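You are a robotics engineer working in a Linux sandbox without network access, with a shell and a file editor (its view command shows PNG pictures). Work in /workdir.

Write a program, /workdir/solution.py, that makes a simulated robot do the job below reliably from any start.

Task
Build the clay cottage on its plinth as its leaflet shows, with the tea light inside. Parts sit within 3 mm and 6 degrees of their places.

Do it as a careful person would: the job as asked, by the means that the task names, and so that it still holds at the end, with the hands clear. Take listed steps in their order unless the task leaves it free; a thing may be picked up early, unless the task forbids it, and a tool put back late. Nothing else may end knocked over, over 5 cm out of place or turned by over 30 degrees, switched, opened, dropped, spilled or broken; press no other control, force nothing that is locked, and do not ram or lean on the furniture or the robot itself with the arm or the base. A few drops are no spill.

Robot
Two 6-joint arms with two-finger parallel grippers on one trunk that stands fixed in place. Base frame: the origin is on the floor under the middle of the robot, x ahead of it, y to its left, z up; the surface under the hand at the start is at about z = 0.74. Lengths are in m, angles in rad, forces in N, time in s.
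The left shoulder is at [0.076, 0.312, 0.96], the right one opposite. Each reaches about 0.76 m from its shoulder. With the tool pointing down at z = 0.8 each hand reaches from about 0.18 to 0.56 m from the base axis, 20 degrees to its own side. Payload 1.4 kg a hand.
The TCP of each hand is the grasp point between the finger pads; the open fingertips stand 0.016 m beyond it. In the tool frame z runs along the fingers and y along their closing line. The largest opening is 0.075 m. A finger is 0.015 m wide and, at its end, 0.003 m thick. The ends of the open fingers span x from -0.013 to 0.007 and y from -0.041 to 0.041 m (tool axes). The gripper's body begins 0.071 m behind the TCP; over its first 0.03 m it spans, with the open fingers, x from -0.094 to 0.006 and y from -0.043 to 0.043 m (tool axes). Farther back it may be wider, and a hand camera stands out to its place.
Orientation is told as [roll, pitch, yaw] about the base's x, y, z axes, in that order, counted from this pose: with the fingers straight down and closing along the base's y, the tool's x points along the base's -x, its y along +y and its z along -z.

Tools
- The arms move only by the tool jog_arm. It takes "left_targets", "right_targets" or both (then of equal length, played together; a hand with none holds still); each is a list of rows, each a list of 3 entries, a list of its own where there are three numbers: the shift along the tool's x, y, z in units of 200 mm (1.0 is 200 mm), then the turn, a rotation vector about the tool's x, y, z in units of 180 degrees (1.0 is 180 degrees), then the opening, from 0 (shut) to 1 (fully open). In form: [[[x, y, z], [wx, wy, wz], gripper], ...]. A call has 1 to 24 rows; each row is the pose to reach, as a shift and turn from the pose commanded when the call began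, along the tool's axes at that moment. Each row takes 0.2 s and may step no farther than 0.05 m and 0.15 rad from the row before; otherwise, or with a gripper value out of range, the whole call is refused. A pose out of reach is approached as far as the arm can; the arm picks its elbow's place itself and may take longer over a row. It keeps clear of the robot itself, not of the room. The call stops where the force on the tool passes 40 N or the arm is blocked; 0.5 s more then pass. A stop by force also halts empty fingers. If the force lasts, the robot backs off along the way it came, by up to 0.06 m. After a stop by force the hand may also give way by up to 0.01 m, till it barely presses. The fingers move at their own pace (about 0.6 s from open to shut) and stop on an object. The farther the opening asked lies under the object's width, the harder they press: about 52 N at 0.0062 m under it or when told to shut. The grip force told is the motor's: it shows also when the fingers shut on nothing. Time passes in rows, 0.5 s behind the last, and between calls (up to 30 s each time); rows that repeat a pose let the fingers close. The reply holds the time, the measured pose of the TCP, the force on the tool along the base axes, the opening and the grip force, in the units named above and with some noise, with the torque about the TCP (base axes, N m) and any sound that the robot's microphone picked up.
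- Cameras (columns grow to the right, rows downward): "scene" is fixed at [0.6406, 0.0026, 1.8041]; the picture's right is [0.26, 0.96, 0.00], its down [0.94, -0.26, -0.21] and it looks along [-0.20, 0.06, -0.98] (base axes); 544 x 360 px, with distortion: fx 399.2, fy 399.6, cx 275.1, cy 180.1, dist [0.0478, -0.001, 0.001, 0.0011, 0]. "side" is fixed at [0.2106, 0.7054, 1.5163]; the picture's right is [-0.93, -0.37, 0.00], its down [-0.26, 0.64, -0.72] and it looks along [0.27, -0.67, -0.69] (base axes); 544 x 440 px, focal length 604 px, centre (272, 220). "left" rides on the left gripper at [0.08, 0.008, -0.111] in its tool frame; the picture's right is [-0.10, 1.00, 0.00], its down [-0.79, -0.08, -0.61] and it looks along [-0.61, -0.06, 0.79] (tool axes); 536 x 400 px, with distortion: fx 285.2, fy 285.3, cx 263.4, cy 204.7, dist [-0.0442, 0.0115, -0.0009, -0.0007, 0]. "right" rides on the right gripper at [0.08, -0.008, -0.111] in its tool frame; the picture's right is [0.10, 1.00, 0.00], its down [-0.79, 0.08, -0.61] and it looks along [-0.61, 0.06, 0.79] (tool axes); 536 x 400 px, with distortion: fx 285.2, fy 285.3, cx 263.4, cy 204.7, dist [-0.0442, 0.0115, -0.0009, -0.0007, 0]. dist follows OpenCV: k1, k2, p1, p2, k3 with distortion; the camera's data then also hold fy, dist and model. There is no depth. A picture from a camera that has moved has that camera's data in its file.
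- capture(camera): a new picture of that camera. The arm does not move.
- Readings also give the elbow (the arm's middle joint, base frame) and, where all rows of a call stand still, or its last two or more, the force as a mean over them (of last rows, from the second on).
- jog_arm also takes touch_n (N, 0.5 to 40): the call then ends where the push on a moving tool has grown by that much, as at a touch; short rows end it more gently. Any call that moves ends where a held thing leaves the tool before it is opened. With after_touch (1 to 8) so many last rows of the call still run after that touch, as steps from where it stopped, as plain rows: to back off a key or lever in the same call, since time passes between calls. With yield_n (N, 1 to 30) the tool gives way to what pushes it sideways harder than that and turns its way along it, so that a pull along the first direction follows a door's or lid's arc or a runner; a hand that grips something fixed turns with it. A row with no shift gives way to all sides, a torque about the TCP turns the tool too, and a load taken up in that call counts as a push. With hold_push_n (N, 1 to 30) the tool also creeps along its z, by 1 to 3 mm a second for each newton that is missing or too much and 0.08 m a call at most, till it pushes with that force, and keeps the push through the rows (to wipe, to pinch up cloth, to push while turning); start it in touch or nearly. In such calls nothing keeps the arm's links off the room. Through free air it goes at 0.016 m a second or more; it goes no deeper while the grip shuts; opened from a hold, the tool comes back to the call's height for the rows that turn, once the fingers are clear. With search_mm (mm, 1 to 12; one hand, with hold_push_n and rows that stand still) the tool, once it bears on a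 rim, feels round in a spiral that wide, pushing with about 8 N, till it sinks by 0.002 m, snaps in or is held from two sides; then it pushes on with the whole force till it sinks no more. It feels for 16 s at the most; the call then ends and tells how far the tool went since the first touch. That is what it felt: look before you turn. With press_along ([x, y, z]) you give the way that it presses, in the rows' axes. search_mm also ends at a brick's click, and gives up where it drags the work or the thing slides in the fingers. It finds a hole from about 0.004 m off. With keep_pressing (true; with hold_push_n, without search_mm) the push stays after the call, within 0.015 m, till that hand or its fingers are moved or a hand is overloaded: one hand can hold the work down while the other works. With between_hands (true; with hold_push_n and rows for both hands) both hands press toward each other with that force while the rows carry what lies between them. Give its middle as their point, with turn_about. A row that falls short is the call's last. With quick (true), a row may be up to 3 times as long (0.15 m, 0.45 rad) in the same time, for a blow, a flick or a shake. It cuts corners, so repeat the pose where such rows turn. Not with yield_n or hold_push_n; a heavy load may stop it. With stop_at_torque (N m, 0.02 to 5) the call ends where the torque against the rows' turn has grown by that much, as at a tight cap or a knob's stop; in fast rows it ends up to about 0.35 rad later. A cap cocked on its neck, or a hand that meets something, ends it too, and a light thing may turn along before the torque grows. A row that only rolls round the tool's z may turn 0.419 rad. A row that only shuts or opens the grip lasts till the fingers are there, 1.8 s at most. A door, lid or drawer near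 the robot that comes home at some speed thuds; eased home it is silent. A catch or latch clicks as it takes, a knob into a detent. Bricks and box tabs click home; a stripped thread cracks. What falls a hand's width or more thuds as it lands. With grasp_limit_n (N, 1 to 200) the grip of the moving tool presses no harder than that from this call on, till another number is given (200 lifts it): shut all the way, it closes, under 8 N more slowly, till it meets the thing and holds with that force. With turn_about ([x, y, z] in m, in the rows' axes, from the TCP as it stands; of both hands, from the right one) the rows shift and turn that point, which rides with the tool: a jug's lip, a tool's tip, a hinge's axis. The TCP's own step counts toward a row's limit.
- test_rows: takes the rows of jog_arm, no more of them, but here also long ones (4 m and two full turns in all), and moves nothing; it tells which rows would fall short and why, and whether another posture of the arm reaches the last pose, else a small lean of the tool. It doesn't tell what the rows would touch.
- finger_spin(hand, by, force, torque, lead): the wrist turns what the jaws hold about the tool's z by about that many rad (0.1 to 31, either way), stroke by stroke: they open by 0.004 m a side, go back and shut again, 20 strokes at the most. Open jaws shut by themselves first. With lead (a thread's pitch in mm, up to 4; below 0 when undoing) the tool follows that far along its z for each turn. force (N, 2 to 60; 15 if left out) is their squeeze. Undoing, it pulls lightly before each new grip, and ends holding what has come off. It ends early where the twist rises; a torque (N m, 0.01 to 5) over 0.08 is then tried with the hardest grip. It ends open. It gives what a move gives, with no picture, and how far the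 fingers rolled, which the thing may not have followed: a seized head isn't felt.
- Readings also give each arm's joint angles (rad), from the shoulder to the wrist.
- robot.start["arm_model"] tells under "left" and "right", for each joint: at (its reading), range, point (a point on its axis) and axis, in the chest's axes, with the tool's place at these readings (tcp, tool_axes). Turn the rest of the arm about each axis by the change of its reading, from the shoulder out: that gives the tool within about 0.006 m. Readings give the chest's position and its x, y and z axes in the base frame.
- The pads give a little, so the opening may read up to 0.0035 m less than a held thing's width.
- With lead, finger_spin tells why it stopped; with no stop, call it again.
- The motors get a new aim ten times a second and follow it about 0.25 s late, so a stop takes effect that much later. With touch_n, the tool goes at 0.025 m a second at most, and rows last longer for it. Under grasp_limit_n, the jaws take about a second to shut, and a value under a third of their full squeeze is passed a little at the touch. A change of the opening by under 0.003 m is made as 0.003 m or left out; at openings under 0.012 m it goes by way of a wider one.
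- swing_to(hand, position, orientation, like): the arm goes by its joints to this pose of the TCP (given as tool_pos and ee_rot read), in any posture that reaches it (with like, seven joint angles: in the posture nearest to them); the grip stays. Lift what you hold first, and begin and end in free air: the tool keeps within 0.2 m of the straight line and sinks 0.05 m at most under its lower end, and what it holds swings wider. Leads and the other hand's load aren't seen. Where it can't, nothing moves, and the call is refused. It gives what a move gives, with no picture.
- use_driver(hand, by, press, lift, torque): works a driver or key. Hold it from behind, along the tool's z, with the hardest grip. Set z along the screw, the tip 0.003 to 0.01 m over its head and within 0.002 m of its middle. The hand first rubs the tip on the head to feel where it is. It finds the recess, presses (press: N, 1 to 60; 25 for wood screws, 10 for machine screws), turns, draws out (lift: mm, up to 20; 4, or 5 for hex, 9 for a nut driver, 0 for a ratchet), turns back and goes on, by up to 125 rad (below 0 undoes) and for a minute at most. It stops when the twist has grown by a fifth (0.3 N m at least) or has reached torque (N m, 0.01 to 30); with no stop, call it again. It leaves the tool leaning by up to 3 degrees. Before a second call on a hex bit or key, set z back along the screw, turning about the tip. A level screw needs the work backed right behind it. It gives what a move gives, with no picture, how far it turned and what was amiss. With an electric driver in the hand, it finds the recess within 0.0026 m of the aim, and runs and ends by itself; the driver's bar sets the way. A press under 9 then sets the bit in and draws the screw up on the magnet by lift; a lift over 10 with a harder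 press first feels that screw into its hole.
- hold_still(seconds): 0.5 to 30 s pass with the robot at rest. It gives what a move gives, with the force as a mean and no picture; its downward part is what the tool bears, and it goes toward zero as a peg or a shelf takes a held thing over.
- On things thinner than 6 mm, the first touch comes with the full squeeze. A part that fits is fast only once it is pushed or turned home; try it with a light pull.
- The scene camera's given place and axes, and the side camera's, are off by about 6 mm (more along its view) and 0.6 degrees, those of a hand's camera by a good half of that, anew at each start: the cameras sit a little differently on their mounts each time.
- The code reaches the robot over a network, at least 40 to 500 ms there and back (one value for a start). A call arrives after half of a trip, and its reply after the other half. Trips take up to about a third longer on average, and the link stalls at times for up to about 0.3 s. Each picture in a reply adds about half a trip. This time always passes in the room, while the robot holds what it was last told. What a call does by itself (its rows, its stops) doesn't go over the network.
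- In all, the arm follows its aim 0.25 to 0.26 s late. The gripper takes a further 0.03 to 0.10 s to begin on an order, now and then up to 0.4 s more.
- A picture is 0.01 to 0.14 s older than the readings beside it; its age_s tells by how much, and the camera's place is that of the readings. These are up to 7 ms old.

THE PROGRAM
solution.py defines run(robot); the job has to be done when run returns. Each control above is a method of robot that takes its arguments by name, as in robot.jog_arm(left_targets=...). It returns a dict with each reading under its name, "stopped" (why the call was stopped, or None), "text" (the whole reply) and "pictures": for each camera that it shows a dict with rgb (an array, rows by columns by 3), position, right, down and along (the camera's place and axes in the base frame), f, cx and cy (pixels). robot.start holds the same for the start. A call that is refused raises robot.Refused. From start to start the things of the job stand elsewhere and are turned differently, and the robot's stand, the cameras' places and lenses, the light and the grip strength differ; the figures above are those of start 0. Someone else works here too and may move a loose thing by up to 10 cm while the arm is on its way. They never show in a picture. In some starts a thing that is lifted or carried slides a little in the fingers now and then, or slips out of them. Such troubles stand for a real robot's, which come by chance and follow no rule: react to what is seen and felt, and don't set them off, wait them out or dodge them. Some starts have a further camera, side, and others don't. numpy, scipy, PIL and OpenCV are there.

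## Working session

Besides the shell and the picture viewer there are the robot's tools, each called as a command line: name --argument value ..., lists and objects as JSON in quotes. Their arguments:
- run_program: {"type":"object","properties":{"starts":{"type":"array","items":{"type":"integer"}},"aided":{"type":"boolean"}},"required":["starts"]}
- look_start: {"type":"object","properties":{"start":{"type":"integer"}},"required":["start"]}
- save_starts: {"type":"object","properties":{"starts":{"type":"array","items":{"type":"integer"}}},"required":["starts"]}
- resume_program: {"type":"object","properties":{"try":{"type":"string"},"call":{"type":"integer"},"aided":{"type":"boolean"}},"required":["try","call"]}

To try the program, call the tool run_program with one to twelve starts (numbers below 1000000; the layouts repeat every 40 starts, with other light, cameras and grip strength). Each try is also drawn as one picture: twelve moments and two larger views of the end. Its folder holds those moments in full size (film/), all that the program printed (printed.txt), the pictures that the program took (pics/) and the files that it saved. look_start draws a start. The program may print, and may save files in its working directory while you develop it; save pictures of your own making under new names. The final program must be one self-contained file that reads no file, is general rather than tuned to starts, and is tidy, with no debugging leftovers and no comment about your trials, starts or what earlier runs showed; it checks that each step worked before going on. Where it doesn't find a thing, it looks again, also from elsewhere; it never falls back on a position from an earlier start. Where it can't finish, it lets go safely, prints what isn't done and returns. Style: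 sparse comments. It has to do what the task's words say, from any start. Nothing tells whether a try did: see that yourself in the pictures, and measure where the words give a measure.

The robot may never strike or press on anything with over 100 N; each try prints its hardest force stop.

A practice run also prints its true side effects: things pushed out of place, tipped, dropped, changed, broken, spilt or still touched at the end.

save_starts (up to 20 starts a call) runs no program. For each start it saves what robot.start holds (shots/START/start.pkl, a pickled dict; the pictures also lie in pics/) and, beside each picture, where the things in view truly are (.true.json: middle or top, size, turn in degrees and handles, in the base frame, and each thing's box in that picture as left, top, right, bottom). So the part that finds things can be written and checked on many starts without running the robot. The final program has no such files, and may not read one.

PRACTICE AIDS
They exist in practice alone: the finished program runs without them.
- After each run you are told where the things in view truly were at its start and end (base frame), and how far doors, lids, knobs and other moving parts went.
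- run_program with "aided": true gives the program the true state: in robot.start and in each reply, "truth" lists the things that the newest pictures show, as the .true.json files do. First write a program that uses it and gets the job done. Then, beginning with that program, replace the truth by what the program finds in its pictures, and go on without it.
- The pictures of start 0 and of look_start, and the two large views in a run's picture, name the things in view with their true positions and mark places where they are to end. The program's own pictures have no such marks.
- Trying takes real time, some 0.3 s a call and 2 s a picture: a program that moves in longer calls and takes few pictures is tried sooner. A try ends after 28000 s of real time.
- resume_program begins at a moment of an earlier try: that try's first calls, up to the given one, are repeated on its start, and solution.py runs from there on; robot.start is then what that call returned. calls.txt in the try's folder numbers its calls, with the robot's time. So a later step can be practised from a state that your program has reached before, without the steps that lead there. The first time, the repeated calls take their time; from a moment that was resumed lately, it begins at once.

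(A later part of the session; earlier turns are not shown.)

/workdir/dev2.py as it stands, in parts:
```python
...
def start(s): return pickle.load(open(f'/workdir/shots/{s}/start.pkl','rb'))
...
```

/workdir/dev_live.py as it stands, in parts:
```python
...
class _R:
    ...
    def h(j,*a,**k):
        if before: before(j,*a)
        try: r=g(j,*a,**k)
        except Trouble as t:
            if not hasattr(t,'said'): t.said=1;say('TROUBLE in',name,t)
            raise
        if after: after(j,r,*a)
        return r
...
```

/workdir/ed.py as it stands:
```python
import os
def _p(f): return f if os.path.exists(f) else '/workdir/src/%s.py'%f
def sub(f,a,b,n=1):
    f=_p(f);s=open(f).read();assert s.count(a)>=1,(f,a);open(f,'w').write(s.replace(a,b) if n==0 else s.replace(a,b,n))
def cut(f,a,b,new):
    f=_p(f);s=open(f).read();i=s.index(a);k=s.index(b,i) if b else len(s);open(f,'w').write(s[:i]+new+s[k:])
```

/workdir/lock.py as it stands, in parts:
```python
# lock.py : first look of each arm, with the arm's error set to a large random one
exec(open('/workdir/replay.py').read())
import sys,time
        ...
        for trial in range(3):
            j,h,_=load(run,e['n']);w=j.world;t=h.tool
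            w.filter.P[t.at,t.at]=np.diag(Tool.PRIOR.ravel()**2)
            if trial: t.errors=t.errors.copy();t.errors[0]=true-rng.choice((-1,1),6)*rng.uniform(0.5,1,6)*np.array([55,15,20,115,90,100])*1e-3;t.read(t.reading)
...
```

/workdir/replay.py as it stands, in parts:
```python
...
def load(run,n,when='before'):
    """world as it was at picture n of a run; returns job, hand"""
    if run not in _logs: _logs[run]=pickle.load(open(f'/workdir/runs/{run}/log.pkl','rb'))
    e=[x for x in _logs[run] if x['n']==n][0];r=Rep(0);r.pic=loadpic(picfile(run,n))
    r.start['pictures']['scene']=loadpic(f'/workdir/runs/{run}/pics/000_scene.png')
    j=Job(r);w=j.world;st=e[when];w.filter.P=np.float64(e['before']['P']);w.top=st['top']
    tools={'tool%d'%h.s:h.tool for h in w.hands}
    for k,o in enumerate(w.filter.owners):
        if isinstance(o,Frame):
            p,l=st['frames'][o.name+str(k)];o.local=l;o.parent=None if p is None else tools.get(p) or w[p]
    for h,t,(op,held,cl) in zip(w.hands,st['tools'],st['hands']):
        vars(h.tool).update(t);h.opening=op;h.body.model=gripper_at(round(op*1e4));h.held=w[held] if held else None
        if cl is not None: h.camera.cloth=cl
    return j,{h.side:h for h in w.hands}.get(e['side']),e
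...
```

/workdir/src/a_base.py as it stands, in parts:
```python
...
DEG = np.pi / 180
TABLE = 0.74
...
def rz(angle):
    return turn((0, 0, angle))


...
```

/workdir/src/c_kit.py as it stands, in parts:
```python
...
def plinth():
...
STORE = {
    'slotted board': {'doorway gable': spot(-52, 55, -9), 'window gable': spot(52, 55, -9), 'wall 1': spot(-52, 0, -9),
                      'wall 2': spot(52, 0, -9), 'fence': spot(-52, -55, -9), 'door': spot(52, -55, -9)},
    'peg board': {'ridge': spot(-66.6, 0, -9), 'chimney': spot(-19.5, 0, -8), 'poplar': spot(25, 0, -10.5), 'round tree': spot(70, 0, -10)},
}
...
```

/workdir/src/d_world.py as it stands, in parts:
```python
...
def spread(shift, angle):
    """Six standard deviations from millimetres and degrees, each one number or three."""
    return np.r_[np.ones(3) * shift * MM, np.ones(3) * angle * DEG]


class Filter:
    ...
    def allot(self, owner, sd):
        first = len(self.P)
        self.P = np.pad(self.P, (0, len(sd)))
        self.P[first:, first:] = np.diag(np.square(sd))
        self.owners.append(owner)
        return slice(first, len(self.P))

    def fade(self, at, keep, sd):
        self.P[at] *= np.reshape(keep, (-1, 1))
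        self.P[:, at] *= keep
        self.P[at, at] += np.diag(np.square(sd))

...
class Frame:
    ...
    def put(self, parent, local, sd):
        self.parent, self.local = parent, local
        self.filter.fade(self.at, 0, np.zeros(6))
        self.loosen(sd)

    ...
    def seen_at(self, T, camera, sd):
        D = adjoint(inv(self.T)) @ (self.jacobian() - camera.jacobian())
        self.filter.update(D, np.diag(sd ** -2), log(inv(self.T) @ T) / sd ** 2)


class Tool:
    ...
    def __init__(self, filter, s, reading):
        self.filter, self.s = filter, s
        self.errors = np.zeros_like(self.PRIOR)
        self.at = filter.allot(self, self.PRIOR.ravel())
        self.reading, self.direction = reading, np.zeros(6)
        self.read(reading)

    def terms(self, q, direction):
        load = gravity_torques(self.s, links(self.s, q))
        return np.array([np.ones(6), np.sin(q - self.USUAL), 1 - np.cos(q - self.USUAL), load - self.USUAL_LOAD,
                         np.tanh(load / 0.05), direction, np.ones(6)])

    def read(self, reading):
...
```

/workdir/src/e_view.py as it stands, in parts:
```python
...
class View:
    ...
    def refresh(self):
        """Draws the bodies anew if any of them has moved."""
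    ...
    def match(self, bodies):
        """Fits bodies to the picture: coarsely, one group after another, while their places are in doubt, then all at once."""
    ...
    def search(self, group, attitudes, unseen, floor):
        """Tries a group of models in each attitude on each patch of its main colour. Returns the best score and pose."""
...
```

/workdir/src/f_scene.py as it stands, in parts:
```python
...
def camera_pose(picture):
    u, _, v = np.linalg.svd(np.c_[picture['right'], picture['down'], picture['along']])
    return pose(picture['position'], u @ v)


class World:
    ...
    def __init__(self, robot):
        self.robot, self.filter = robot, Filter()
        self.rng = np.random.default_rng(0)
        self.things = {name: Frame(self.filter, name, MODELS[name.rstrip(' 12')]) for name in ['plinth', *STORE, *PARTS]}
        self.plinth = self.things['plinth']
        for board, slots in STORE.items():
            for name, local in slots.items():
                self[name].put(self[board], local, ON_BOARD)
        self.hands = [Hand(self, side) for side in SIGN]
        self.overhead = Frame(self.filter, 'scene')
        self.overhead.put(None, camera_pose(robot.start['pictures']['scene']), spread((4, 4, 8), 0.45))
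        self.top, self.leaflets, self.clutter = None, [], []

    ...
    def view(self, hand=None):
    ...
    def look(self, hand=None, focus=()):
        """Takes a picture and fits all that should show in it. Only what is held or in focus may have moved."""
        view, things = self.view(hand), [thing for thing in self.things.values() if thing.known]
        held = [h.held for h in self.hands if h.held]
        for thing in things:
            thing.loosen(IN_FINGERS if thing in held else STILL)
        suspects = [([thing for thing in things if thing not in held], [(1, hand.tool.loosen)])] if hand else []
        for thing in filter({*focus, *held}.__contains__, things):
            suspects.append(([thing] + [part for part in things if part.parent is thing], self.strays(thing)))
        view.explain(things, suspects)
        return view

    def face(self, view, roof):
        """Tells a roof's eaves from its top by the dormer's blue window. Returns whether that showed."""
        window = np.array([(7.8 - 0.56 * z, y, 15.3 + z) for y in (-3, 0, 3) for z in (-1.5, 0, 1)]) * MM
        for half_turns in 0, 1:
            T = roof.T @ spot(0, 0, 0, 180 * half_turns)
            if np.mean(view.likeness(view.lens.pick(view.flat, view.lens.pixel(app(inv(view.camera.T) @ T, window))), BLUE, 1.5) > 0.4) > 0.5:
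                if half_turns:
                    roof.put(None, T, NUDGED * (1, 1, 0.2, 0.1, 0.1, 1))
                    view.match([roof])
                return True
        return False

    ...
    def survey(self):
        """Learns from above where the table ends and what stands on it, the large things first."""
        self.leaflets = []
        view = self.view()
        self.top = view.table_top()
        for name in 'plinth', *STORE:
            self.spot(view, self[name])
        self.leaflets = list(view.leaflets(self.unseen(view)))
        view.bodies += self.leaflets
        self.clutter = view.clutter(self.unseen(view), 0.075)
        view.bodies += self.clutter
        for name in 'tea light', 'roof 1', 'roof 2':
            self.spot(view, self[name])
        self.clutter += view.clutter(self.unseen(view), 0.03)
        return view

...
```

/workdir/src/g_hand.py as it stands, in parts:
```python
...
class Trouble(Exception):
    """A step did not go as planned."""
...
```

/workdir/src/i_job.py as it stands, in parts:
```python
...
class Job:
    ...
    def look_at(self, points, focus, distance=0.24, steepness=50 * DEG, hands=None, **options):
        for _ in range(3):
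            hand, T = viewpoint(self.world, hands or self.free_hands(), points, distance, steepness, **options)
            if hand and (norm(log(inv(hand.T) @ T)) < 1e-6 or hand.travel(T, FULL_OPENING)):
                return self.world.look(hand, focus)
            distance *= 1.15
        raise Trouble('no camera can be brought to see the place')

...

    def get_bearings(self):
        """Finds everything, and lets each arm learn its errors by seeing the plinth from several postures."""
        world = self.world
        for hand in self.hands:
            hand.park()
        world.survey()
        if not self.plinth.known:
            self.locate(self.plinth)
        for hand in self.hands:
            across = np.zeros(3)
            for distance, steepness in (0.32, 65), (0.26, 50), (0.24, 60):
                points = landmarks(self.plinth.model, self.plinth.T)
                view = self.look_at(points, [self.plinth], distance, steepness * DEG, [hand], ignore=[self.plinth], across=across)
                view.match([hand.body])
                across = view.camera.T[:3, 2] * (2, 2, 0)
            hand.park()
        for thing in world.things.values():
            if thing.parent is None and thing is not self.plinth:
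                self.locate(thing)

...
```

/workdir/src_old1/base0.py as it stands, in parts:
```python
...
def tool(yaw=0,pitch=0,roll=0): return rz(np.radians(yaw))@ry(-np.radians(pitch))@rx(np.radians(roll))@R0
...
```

View /workdir/v/a.png

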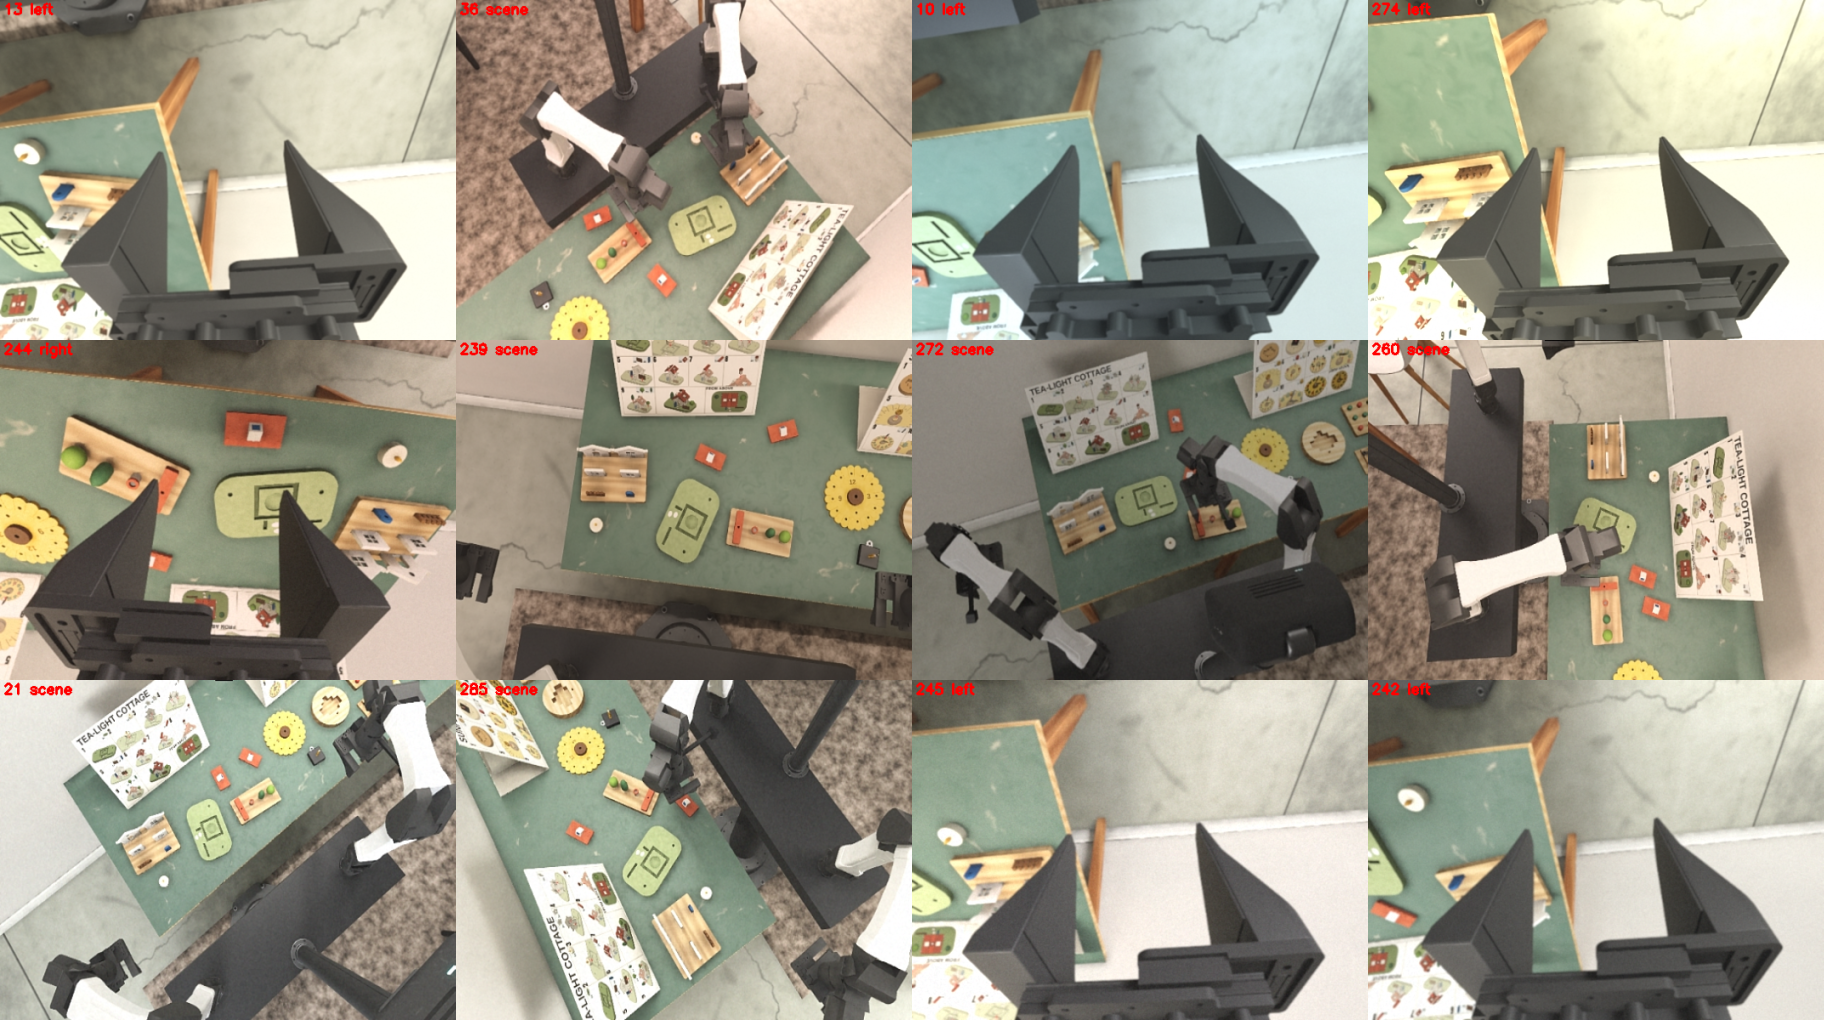

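```bash
cd /workdir && python3 - <<'E'
from ed import *
# tool can forget
sub('d_world','''        self.errors = np.zeros_like(self.PRIOR)
        self.at = filter.allot(self, self.PRIOR.ravel())
        self.reading, self.direction = reading, np.zeros(6)
        self.read(reading)
''','''        self.at = filter.allot(self, self.PRIOR.ravel())
        self.reading, self.direction = reading, np.zeros(6)
        self.forget()

    def forget(self):
        self.errors, self.untried = np.zeros_like(self.PRIOR), True
        self.filter.fade(self.at, 0, self.PRIOR.ravel())
        self.read(self.reading)
''')
sub('f_scene','''        self.overhead.put(None, camera_pose(robot.start['pictures']['scene']), spread((4, 4, 8), 0.45))
''','')
sub('f_scene','''        suspects = [([thing for thing in things if thing not in held], [(1, hand.tool.loosen)])] if hand else []
''','''        suspects = []
        if hand:
            far_off = [(1, functools.partial(self.regain, view))] if hand.tool.untried and self.plinth.known else []
            suspects.append(([thing for thing in things if thing not in held], far_off + [(1, hand.tool.loosen)]))
''')
sub('f_scene','''    def face(self, view, roof):''','''    def regain(self, view):
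        """Finds the plinth by its colour, wherever it shows, which corrects an arm that is far from where it reads."""
        attitudes = [rz(angle * DEG) @ self.plinth.T[:3, :3] for angle in range(-15, 16, 5)]
        view.refresh()
        score, T = view.search([(self.plinth.model, np.eye(4))], attitudes, view.hidden, lambda point: TABLE)
        if score > 0.3:
            self.plinth.seen_at(T, view.camera, spread((4, 4, 30), (10, 10, 4)))

    def face(self, view, roof):''')
sub('f_scene','''        """Learns from above where the table ends and what stands on it, the large things first."""
        self.leaflets = []
''','''        """Starts afresh, and learns from above where the table ends and what stands on it, the large things first."""
        self.leaflets = []
        self.overhead.put(None, camera_pose(self.robot.start['pictures']['scene']), spread((4, 4, 8), 0.45))
        for hand in self.hands:
            hand.tool.forget()
        for thing in self.things.values():
            if thing.parent is None:
                thing.local = None
''')
sub('i_job','def get_bearings(self):','def get_bearings(self, strict):')
sub('i_job','''                view.match([hand.body])
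''','''                if not view.found[self.plinth].good or strict and any(view.found[world[name]].absent for name in STORE):
                    raise Trouble(f'the {hand.side} camera does not see things where they were')
                hand.tool.untried = False
                view.match([hand.body])
''')
sub('i_job','''    for _ in range(3):
        try:
            job.get_bearings()''','''    for attempt in range(5):
        try:
            job.get_bearings(strict=attempt < 2)''')
s=open('replay.py').read()
s=s.replace("j=Job(r);w=j.world;","j=Job(r);w=j.world;w.overhead.put(None,np.eye(4),np.zeros(6))\n    for h in w.hands: h.tool.untried=False\n    ")
open('replay.py','w').write(s)
sub('lock.py',"t=h.tool\n","t=h.tool;t.untried=True\n")
E
(python3 lock.py 0 > v/l0.txt & python3 lock.py 1 > v/l1.txt; wait); tail -n 30 v/l0.txt v/l1.txt
```

```text
==> v/l0.txt <==
027_start64 left 0.89/1.00/0.5s 0.90/1.00/0.7s 0.23/0.56/4.4s
[np.float64(1.0), np.float64(0.9791666666666666)] 72

==> v/l1.txt <==
027_start49 right 0.91/1.00/0.5s 0.93/1.00/1.8s 0.28/0.34/3.5s
029_start81 right 0.55/0.78/7.9s 0.15/0.00/2.1s 0.21/0.00/2.3s
[np.float64(1.0), np.float64(0.9375)] 72
```

```bash
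cd /workdir && wc -l src/*.py && cat src/i_job.py
```

```text
   172 src/a_base.py
   263 src/b_geo.py
   135 src/c_kit.py
   171 src/d_world.py
   402 src/e_view.py
   173 src/f_scene.py
   261 src/g_hand.py
   195 src/h_plan.py
   644 src/i_job.py
  2416 total


# ---------------------------------------------------------------- the job

PECKS, TRIES = 6, 18
GROUND = Block(None, np.eye(4))
COVERS = {'tea light': 'roof', 'doorway gable': 'roof', 'window gable': 'roof', 'wall': 'roof', 'roof': 'ridge', 'ridge': 'chimney'}


def landmarks(model, T, below=np.inf):
    points = model.points[model.points[:, 2] < below]
    return app(T, points[::1 + len(points) // 16])


class Job:
    def __init__(self, robot):
        self.world = World(robot)
        self.hands, self.plinth = self.world.hands, self.world.plinth
        self.parts = [self.world[name] for name in PARTS]
        self.slides, self.attempts, self.troubles = 0, collections.Counter(), collections.Counter()
        self.dragged = collections.defaultdict(lambda: np.zeros(6))

    def holder(self, part):
        return next((hand for hand in self.hands if hand.held is part), None)

    def riders(self, thing):
        return [part for part in self.parts if part.parent is thing]

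    # ------------------------------------------------------------ finding

    def free_hands(self):
        return [hand for hand in self.hands if not hand.held]

    def look_at(self, points, focus, distance=0.24, steepness=50 * DEG, hands=None, **options):
        for _ in range(3):
            hand, T = viewpoint(self.world, hands or self.free_hands(), points, distance, steepness, **options)
            if hand and (norm(log(inv(hand.T) @ T)) < 1e-6 or hand.travel(T, FULL_OPENING)):
                return self.world.look(hand, focus)
            distance *= 1.15
        raise Trouble('no camera can be brought to see the place')

    def inspect(self, thing):
        """Whether a close look shows the thing where it is thought to be."""
        across, ends_alike = np.zeros(3), thing.kind == 'roof' and thing.parent is None
        for side in -1, 1, -1:
            view = self.look_at(landmarks(thing.model, thing.T), [thing, thing.parent], 0.2 + thing.model.radius / 2, ignore=[thing],
                                across=across, towards=side * ends_alike * thing.T[:3, 0])
            if view.found[thing].absent or view.found[thing].good and (not ends_alike or self.world.face(view, thing)):
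                return view.found[thing].good
            across = view.camera.T[:3, 2] * (2, 2, 0) * (not ends_alike)
        return view.found[thing].good

    def views_of_table(self):
        for hand in self.free_hands():
            hand.park()
        yield self.world.look()
        for x, y in itertools.product((0.38, 0.56), (0, 0.22, -0.22)):
            yield self.look_at(np.array([[x, y, TABLE + 0.03]]), [], 0.34, 65 * DEG)

    def locate(self, thing):
        """Makes sure where a thing is, searching the table if it isn't where it was."""
        if thing.known and self.inspect(thing):
            return
        if thing.parent:
            self.locate(thing.parent)
            if self.inspect(thing):
                return
        thing.lose()
        for view in self.views_of_table():
            if self.world.spot(view, thing) and self.inspect(thing):
                return self.world.unclutter(thing)
            thing.local = None
        raise Trouble(f'the {thing.kind} is nowhere to be seen')

    def get_bearings(self, strict):
        """Finds everything, and lets each arm learn its errors by seeing the plinth from several postures."""
        world = self.world
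        for hand in self.hands:
            hand.park()
        world.survey()
        if not self.plinth.known:
            self.locate(self.plinth)
        for hand in self.hands:
            across = np.zeros(3)
            for distance, steepness in (0.32, 65), (0.26, 50), (0.24, 60):
                points = landmarks(self.plinth.model, self.plinth.T)
                view = self.look_at(points, [self.plinth], distance, steepness * DEG, [hand], ignore=[self.plinth], across=across)
                if not view.found[self.plinth].good or strict and any(view.found[world[name]].absent for name in STORE):
                    raise Trouble(f'the {hand.side} camera does not see things where they were')
                hand.tool.untried = False
                view.match([hand.body])
                across = view.camera.T[:3, 2] * (2, 2, 0)
            hand.park()
        for thing in world.things.values():
            if thing.parent is None and thing is not self.plinth:
                self.locate(thing)

    # ------------------------------------------------------------ planning

    def places(self, part):
        """The part's free places, each as the thing it rests on and the pose there."""
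        if part.kind == 'chimney':
            return [(self.world['ridge'], ON_RIDGE)]
        twins = [other for other in self.parts if other.kind == part.kind and other is not part and other.known]
        return [(self.plinth, place) for place in PLACES[part.kind]
                if all(norm((self.plinth.T @ place - twin.T)[:3, 3]) > 0.012 for twin in twins)]

    def seated(self, part):
        """Whether the part is at one of its places, with something to spare: the less, the harder it is to do better."""
        if part.parent is not self.plinth:
            return False
        error, middle = inv(self.world.socket(part)) @ part.local, part.model.middle * (0, 0, 1)
        allowed = min(1.9 + 0.25 * self.attempts[part] + 0.5 * bool(self.covers(part)), 3) * MM
        return norm(app(error, middle) - middle) < allowed and norm(log(error)[3:]) < 4.5 * DEG

    def covers(self, part):
        """The parts of a later step that rest on this one or shut it in."""
        return [other for other in self.riders(self.plinth) if other.kind == COVERS.get(part.kind)]

    def gables(self):
        return [part for part in self.riders(self.plinth) if 'gable' in part.kind]

    def holds(self, part):
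        """A part in the hand has only the grasp that it is in."""
        hand = self.holder(part)
        return (inv(part.local)[None], np.array([hand.width]), np.zeros(1)) if hand else grasps(part.kind)

    def around(self, part):
        """The other bodies, with those that are seated taken as standing just right."""
        return [Block(body.model, self.plinth.T @ self.world.socket(body)) if body in self.parts and self.seated(body) else body
                for body in self.world.bodies() if body is not part]

    def stand(self, part, T=None, gap=TAKE_GAP, stroke=STROKE):
        return Stand(self.hands, part.kind, part.T if T is None else T, self.around(part), gap, stroke, self.holds(part))

    def takes(self, part):
        if self.holder(part):
            return np.array([[[0 if hand.held is part else np.inf]] for hand in self.hands])
        return self.stand(part).costs()

    def direct_plan(self, part, noise=0.0):
        takes = self.takes(part)
        plans = [best_plan(self.world, takes, self.stand(part, base.T @ place, LEAVE_GAP, stroke_of(part.kind)), base, noise)
                 for base, place in self.places(part)]
        return min(plans, key=lambda plan: plan.cost)

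    def clear_for(self, thing, T, margin, ignore=(), extra=()):
        """Whether a thing would stand on the table at that pose without touching anything."""
        group = [thing, *self.riders(thing)]
        crowd, sides = self.world.crowd([*group, *ignore], extra), ConvexHull(self.world.top).equations
        crowd.floor = 0
        overhang = (app(T, thing.model.verts)[:, :2] @ sides[:, :2].T + sides[:, 2]).max()
        return overhang < 0.01 and crowd.room([Block(body.model, T @ inv(thing.T) @ body.T) for body in group]) > margin - thing.model.fuzz

    def relay_plan(self, part, reserved=()):
        """A move to a free spot on the table, best one from which the part can be taken to its place."""
        bodies = self.around(part)
        stand = functools.partial(Stand, self.hands, part.kind)
        leaves = np.min([stand(base.T @ place, bodies, LEAVE_GAP, stroke_of(part.kind)).costs().min(2) for base, place in self.places(part)], 0)
        leaves += grasps(part.kind)[2]
        rest = pose((0, 0, TABLE - part.model.verts[:, 2].min()))
        takes, holds = self.takes(part), self.holds(part)
        arriving, leaving = stand(rest, [], TAKE_GAP, holds=holds), stand(rest, [], TAKE_GAP)
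        spots = []
        for x, y, yaw in self.world.rng.uniform((0.24, -0.34, -np.pi), (0.58, 0.34, np.pi), (400, 3)):
            move = pose((x, y, 0), rz(yaw))
            onward = min((leaving.costs(move).min(2) + leaves).min(), 2 * HOPELESS)
            spots.append(((takes.min(2) + arriving.costs(move).min(2) + arriving.base_costs).min() + onward + norm(part.T[:2, 3] - (x, y)), move @ rest))
        best = np.inf, None
        for cost, T in sorted(spots, key=cheapness):
            if cost < best[0] and self.clear_for(part, T, 0.03, extra=reserved):
                plan = best_plan(self.world, takes, self.stand(part, T), GROUND)
                cost = plan.cost + min((stand(T, bodies, TAKE_GAP).costs().min(2) + leaves).min(), 2 * HOPELESS)
                best = min(best, (cost, plan), key=cheapness)
        if best[0] > 2 * HOPELESS and not (best[1] and (reserved or self.holder(part))):
            raise Trouble(f'no grasp brings the {part.kind} to its place')
        return best[1]

    def rest_plan(self, part):
        """A move that leaves a part safe for later: back in the peg board if it belongs there, else on the table."""
        board, slot = self.world['peg board'], STORE['peg board'].get(part.name)
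        if slot is not None:
            target = self.stand(part, board.T @ raised(slot, -0.008 - slot[2, 3]), LEAVE_GAP)
            if (plan := best_plan(self.world, self.takes(part), target, board)).cost < HOPELESS:
                return plan
        return self.relay_plan(part)

    def effort(self, part):
        """How hard the part is to bring to its place, as a function of how its board or the plinth is moved."""
        source = self.stand(part)
        free = PLACES[part.kind] if part.kind == 'chimney' else [place for _, place in self.places(part)]
        place = free[-part.name.endswith('2')]
        bodies = [self.plinth] + [Block(MODELS[kind], self.plinth.T @ other) for kind, other in finished_before(part.kind) if other is not place]
        target = Stand(self.hands, part.kind, self.plinth.T @ place, bodies, LEAVE_GAP, stroke_of(part.kind))
        takes, leaves = source.costs().min(2), target.costs().min(2)
        if part.parent is None:
            takes = takes.clip(max=2.5)
        elif np.isinf(takes.min()):
            takes = 1 + source.costs(pose(0.2 * (shoulder(np.sign(part.T[1, 3])) - part.T[:3, 3]) * (1, 1, 0))).min(2)

        def cost(thing, move):
            total = takes + target.costs(move).min(2) if thing is self.plinth else source.costs(move).min(2) + leaves
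            return min((total + source.base_costs).min(), 2 * HOPELESS)
        return cost

    def efforts(self, thing):
        """The costs of all parts that are still to come from a board or to the plinth, as a function of its pose."""
        parts = [part for part in self.parts if part.known and not self.seated(part) and not self.holder(part)]
        efforts = [self.effort(part) for part in parts if thing in (self.plinth, part.parent)]
        return lambda T: np.array([0] + [effort(thing, T @ inv(thing.T)) for effort in efforts])

    def bring_near(self, thing, anyway=False):
        """Slides the plinth or a board to where the arms manage its parts better, loose parts making way. Returns whether it did."""
        rng, efforts, is_plinth = self.world.rng, self.efforts(thing), thing is self.plinth
        now = efforts(thing.T)
        if now.max() < AWKWARD and not anyway:
            return False
        loose = [part for part in self.riders(None) if part.known and self.takes(part).min() < AWKWARD]
        inward = np.r_[(0.36, 0 if is_plinth else 0.3 * np.sign(thing.T[1, 3])) - thing.T[:2, 3], 0, 0, 0, 0]
        options = [(np.inf if anyway else now.sum() + now.max() - 1.5, np.zeros(6), [], [])]
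        for k in range(400):
            scatter = rng.normal(0, spread(45, 30 * is_plinth) * LEVEL)
            by = scatter + inward * rng.uniform(0, 1) if k < 280 else 0.3 * scatter + min(options, key=cheapness)[1]
            way = [Block(thing.model, moved(thing.T, by * share)) for share in (1, 0.75, 0.5, 0.25)]
            clear = all(self.clear_for(thing, block.T, margin, loose) for block, margin in zip(way, (0.014, 0.01, 0.007, 0.003)))
            if clear and norm(by[:3]) > 0.03 * anyway:
                costs, blocking = efforts(way[0].T), [part for part in loose if Crowd(way, 0).room([part]) < 0.02]
                trouble = (12 if is_plinth else 25) * norm(by[:3]) + 1.5 * abs(by[5]) + 3 * len(blocking)
                options.append((costs.sum() + costs.max() + trouble, by, way, blocking))
        for cost, by, way, blocking in sorted(options, key=cheapness)[:20]:
            if cost < options[0][0] and self.handle_for(thing, by):
                for part in blocking:
                    self.carry(part, self.relay_plan(part, way))
                return self.slide(thing, by)
        return False

    def make_room(self, part):
        """Slides a board or the plinth away from a loose part that it hems in. Returns whether that would help."""
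        options = []
        for thing in self.plinth, *(self.world[name] for name in STORE):
            group = [thing, *self.riders(thing)]
            for angle, length in itertools.product(range(0, 360, 30), (0.025, 0.045)):
                by = np.r_[rz(angle * DEG) @ (length, 0, 0), 0, 0, 0]
                if norm((thing.T - part.T)[:2, 3]) < 0.25 and self.clear_for(thing, moved(thing.T, by), 0.005):
                    bodies = [Block(body.model, moved(body.T, by)) if body in group else body for body in self.world.bodies() if body is not part]
                    options.append((Stand(self.hands, part.kind, part.T, bodies, TAKE_GAP).costs().min() + 10 * length, thing, by))
        return any(self.slide(thing, by) for cost, thing, by in sorted(options, key=cheapness) if cost < HOPELESS)

    def put_back(self, board):
        """Slides a board back once its parts are in reach from there, at the latest before the last one leaves."""
        dragged = self.dragged[board]
        if norm(dragged[:3]) > 0.038 or abs(dragged[5]) > 20 * DEG:
            by = -dragged * max(1 - 0.015 / norm(dragged[:3]), 0.5)
            if len(self.riders(board)) == 1 or self.efforts(board)(moved(board.T, by)).max() < AWKWARD:
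                return self.clear_for(board, moved(board.T, by), 0.003) and self.slide(board, by)

    # ------------------------------------------------------------ handling

    def see(self, hand, thing):
        found = self.world.look(hand, [thing, thing.parent]).found
< truncated lines 272-374 >
...each = norm(there[:2, 3] - shoulder(way[1].s)[:2])
                    options.append((way[0] + min(self.stand(part, there).costs().min(), 5 + 20 * abs(reach - 0.4)), *way[1:], shift))
        if not options:
            return False
        _, hand, way, shift = min(options, key=cheapness)
        self.world.other(hand).park()
        self.approach(hand, part, way[0], 0)
        hand.go(raised(part.T @ way[0], 0.006))
        hand.follow([hand.pressing(T, T[:3, 3], k / 2 * shift / norm(shift) - (0, 0, 2.5)) for k, T in enumerate(part.T @ way)], 0.005)
        part.put(None, shifted(part.T, (hand.T - part.T @ way[0])[:3, 3] * (1, 1, 0)), spread((8, 8, 0.5), (0.1, 0.1, 10)))
        hand.withdraw()
        self.locate(part)
        return True

    def station(self, part, plan):
        """Sets the other hand to watch the part's foot where it is to go, clear of the arm that carries it."""
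        hand, leave = plan.hand, plan.base.T @ plan.leave
        poses = [raised(T, height) for T in (leave, part.T) for height in (0, 0.04, 0.08)]
        poses += [leave @ lead(part.kind, way.hover, way.side)[0] for gate in self.gates(part, plan) for way in self.ways(part, plan, gate)]
        busy = [block for T in poses for block in arm_shape(hand.s, solve_joints(hand.s, T @ plan.take), plan.width + TAKE_GAP)]
        across = (leave @ plan.take @ hand.camera.local)[:3, 2] * (1.5, 1.5, 0)
        try:
            view = self.look_at(landmarks(part.model, raised(leave, 0.008), 0.025), [self.plinth, plan.base], 0.24, 30 * DEG,
                                [self.world.other(hand)], ignore=[part], busy=busy, across=across)
        except Trouble:
            self.world.other(hand).park()
            return
        if view.found[plan.base].absent:
            raise Trouble(f'the {plan.base.kind} is not where it was')

    def pick(self, part, plan):
        hand = plan.hand
        self.grasp(part, plan)
        offset = log(inv(hand.T) @ part.T @ plan.take) * (1, 0, 1, 0, 1, 0)
        part.put(hand.tool, exp(offset) @ inv(plan.take), spread((1, 0.3, 1), (0.6, 1.5, 0.6)))
        hand.held, hand.width = part, plan.width
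        hand.withdraw()
        self.world.look(hand)

    def gates(self, part, plan):
        return [ONTO_TABLE] if plan.base is GROUND else GATES[part.kind]

    def ways(self, part, plan, gate):
        """The forms of a gate that the arm can reach, those that leave most room for the part and for the hand first."""
        leave, take, options = plan.base.T @ plan.leave, inv(part.local) if self.holder(part) else plan.take, []
        crowd = Crowd([body for body in self.around(part) if body is not plan.base], 0)
        square = rz(np.arctan2(-take[0, 1], take[1, 1]) * (part.kind in ROUND))
        for share, a, b in itertools.product((1, 0.5, 0), (1, -1) if gate.hover.tip else (1,), (1, -1) if gate.hover.lean else (1,)):
            way = eased(gate, share)._replace(side=square @ np.diag([a, b, 1]))
            poses = np.array([leave @ lead(part.kind, move, way.side)[0] for move in [way.hover] + [stage[-1] for stage in way.stages[:3]]])
            postures, spares = plan.hand.tool.solve(poses @ take)
            spare = min(spares.min(), 10 * (plan.hand.trunk_room(postures, plan.width) - 0.006))
            if spare > 0.02:
                room = crowd.room([block for T in poses @ take for block in hand_shape(T, plan.width)])
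                beside = crowd.room([Block(part.model, T) for T in poses])
                inward = 'gable' in part.kind and b * (inv(plan.leave) @ PLACES['tea light'][0])[1, 3] > 0
                cramped = np.exp(-room / 0.002) + 2 * np.exp(-spare / 0.06)
                options.append((cramped - 100 * min(beside, 0.003) + 0.5 * inward + 3 * (1 - share), way))
        options.sort(key=cheapness)
        return [way for cost, way in options[:2] if cost < options[0][0] + 0.3]

    def watch(self, plan, *focus):
        views = [self.world.look(hand, [self.plinth, *focus]) for hand in (self.world.other(plan.hand), plan.hand)]
        if all(view.found[plan.base].absent for view in views):
            raise Trouble(f'the {plan.base.kind} is not where it was')
        return views

    def feel_in(self, part, plan, gate, place):
        """One go at a gate, which is given up as soon as the part's leading corner is held up or strays."""
        hand = plan.hand

        def posture(move):
            offset, corner, force = lead(part.kind, move, gate.side)
            goal = plan.base.T @ place
            return hand.pressing(goal @ offset @ inv(part.local), app(goal @ offset, corner), goal[:3, :3] @ force)

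        def miss(move):
            offset, corner, _ = lead(part.kind, move, gate.side)
            return app(inv(plan.base.T @ place) @ part.T, corner) - app(offset, corner)

        hand.lower(plan.base.T @ place @ lead(part.kind, gate.hover, gate.side)[0] @ inv(part.local), 0.008)
        self.watch(plan)
        if norm(miss(gate.hover)[:2]) > 0.007:
            return
        for stage in [[gate.hover] + gate.stages[0]] + gate.stages[1:]:
            whole = hand.follow([posture(move) for move in stage], 0.004)
            gap = miss(stage[-1])
            if not whole or gap[2] > 0.003 or norm(gap[:2]) > 0.006 and gap[2] > (gate.through + 1 - stage[-1].z) * MM:
                break
        hand.go(hand.T, step=0.008)
        part.loosen(PUSHED / 2)
        hand.tool.loosen(0.7)
        self.watch(plan)

    def insert(self, part, plan, gate):
        """Leads the held part through a gate, trying anew wherever it catches."""
        hand, aside = plan.hand, np.eye(4)
        for peck in range(PECKS):
            if not (ways := self.ways(part, plan, gate)):
                break
            self.feel_in(part, plan, ways[peck % len(ways)], plan.leave @ aside)
            offset = inv(plan.base.T @ plan.leave) @ part.T
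            heights = app(offset, sole(part.kind))[:, 2]
            if norm(offset[:2, 3]) > 0.013:
                raise Trouble(f'the {part.kind} has missed its place')
            if heights.max() > gate.through * MM:
                aside = exp(self.world.rng.normal(0, spread(0.6, 0.4) * LEVEL) * (peck > 0))
            elif abs(offset[1, 3]) > gate.play * MM:
                aside = aside @ pose((0, -0.7 * offset[1, 3], 0))
            else:
                return
            hand.go(raised(hand.T, max((gate.hover.z + 2) * MM - heights.min(), 0)), step=0.008)
        if ways:
            hand.go(plan.base.T @ plan.leave @ pose((0, 0, stroke_of(part.kind))) @ inv(part.local), step=0.008)
        raise Trouble(f'the {part.kind} does not go into its place')

    def place(self, part, plan):
        """Brings the held part to a pose on a base, lets go, and sees that it stays there."""
        hand, base, gates = plan.hand, plan.base, self.gates(part, plan)
        entry = plan.leave @ spot(0, 0, gates[0].hover.z + 11)
        expected = base.T @ entry
        hand.reach(hand.over(expected @ inv(part.local), 0.006))
        watched = self.watch(plan, base)[0].found
        if not (watched[base].good or watched[part].good):
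            self.station(part, plan)
        if norm((base.T @ entry - expected)[:2, 3]) > 0.01:
            hand.reach(hand.over(base.T @ entry @ inv(part.local), 0.006))
        hand.lower(base.T @ entry @ inv(part.local))
        self.watch(plan)
        if Crowd(self.around(part)).room(hand_shape(base.T @ plan.leave @ inv(part.local), hand.opening)) < -0.001:
            raise Trouble(f'the {part.kind} sits badly in the fingers')
        for gate in gates:
            self.insert(part, plan, gate)
        part.hand_to(None if base is GROUND else base.root, spread(0.7, 1))
        self.attempts[part] += part.parent is self.plinth
        if part.parent and part.kind not in ('roof', 'ridge'):
            self.world.seat(part)
        hand.held = None
        self.release(hand, hand.width, part)
        if not any(view.found[part].good for view in self.watch(plan, part, *self.gables())):
            self.locate(part)

    def straighten(self, part, noise):
        """Pinches a part that leans or has slid in its place and sets it right. Returns whether it was such a part, and in reach."""
        socket = self.world.socket(part)
        off = (inv(socket) @ part.local)[:3, 3]
        if part.kind in ('tea light', 'chimney') or abs(off[2]) > 0.002 or norm(off) > (0.003 if part.kind in PLATES else 0.005):
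            return False
        target = self.stand(part, self.plinth.T @ socket, LEAVE_GAP)
        total = self.takes(part) + target.costs() + target.base_costs[:, None] + self.world.rng.uniform(0, noise, target.closeness.shape)
        h, g, k = np.unravel_index(total.argmin(), total.shape)
        if np.isinf(total[h, g, k]):
            return False
        hand, plan = self.hands[h], Plan(total[h, g, k], self.hands[h], target.widths[g], target.turns[k] @ target.G[g], None, None)
        self.grasp(part, plan)
        right, in_hand = self.plinth.T @ socket, inv(hand.T) @ part.T
        force = np.array([0, 0, -1.5])
        for _ in range(4):
            hand.follow([hand.pressing(right @ inv(in_hand), right[:3, 3], force)], 0.004)
            short = (right - hand.T @ in_hand)[:3, 3] * (1, 1, 0)
            if part.kind not in ('roof', 'ridge') or norm(short) < 0.0008:
                break
            force += 250 * short
        self.world.seat(part)
        part.loosen(spread(1, 0.5) * (part.kind in ('roof', 'ridge')))
        self.attempts[part] += 1
        self.release(hand, plan.width, part)
        self.locate(part)
        return True

    def carry(self, part, plan):
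        self.station(part, plan)
        if not self.holder(part):
            self.pick(part, plan)
        self.place(part, plan)

    # ------------------------------------------------------------ the whole

    def advance(self, part, noise):
        """Takes the next step that brings a part to its place."""
        if part.parent is self.plinth:
            self.locate(part)
            if self.seated(part) or part.parent is self.plinth and self.straighten(part, noise):
                return
            if self.covers(part):
                while self.covers(part):
                    part = self.covers(part)[0]
                return self.carry(part, self.rest_plan(part))
        if len(self.riders(self.plinth)) < 2 and not self.holder(part) and self.slides < 3 and self.bring_near(self.plinth):
            self.slides += 1
            return
        board = next((self.world[name] for name in STORE if part.parent is self.world[name]), None)
        if board and self.put_back(board):
            return
        plan = self.direct_plan(part, noise)
        if board and plan.cost > AWKWARD + noise and self.bring_near(board):
            return
        if plan.cost > HOPELESS + noise:
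            stuck = np.isinf(self.takes(part).min())
            if stuck and not part.parent and (self.make_room(part) or self.fetch(part)):
                return
            hemmed_in = noise > 1 and (not stuck or norm(part.T[:2, 3] - self.plinth.T[:2, 3]) < 0.25)
            if not self.holder(part) and (part.parent or hemmed_in) and self.bring_near(self.plinth, hemmed_in):
                return
            plan = self.relay_plan(part)
        self.carry(part, plan)

    def next_part(self):
        """Of the first step that isn't finished, the part in the hand, or else the nearest that gives no trouble."""
        for step in STEPS:
            if parts := [self.world[name] for name in step if not self.seated(self.world[name])]:
                return min(parts, key=lambda part: (not self.holder(part), self.troubles[part] // 3, part.T[0, 3] if part.known else 0))

    def recover(self, part):
        for hand in self.hands:
            if self.world.crowd([hand.held]).room(hand_shape(hand.T, hand.opening)) < 0.02:
                hand.withdraw()
        for hand in self.free_hands():
            hand.park()
        for thing in self.plinth, *(gable for gable in self.gables() if not self.covers(gable)):
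            self.locate(thing)
        if not self.holder(part):
            self.locate(part)

    def review(self):
        """Looks at the cottage from all round, and searches for any part that doesn't show where it should."""
        riders, views = self.riders(self.plinth), []
        outside = [part for part in riders if part.kind not in ('tea light', 'wall') or not self.covers(part)]
        for angle in 45, 135, 225, 315:
            points = app(self.plinth.T, np.array([[0, 12, 40], [60, 0, 20], [-60, 0, 20]]) * MM)
            views.append(self.look_at(points, [self.plinth, *outside], 0.27, 40 * DEG, ignore=riders, towards=self.plinth.T[:3, :3] @ rz(angle * DEG)[0]))
        for part in outside:
            if any(view.found[part].absent for view in views) and not any(view.found[part].good for view in views):
                self.locate(part)

    def build(self):
        tries, troubles = collections.Counter(), self.troubles
        troubled, reviewed = False, set()
        while (part := self.next_part()) or None not in reviewed:
            tries[part] += not troubled
            if tries[part] + troubles[part] > TRIES:
                return
            stage, held = part and part.kind, next((hand.held for hand in self.hands if hand.held), None)
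            try:
                if troubled or part and not part.known:
                    self.recover(part or self.plinth)
                    troubled = False
                elif held and (held is not part or troubles[part] % 2 == 0):
                    self.carry(held, self.rest_plan(held))
                elif stage in {None, *COVERS.values()} - reviewed and not held:
                    self.review()
                    reviewed.add(stage)
                else:
                    reviewed.discard(None)
                    self.advance(part, 0.4 * troubles[part])
            except Trouble as trouble:
                print(f'Trying again: {trouble}.')
                troubles[part] += 1
                troubled = True

    def finish(self):
        """Sets down whatever is still held, takes the hands away and reports."""
        for planner, hand in itertools.product((self.rest_plan, self.relay_plan, self.relay_plan), self.hands):
            with contextlib.suppress(Trouble):
                if hand.held:
                    self.carry(hand.held, planner(hand.held))
                hand.park()
        missing = [part.name for part in self.parts if not self.seated(part)]
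        print('Not in place: ' + ', '.join(missing) + '.' if missing else 'The cottage is built.')


def run(robot):
    job = Job(robot)
    for attempt in range(5):
        try:
            job.get_bearings(strict=attempt < 2)
        except Trouble as trouble:
            print(f'Looking again: {trouble}.')
        else:
            job.build()
            break
    job.finish()
```

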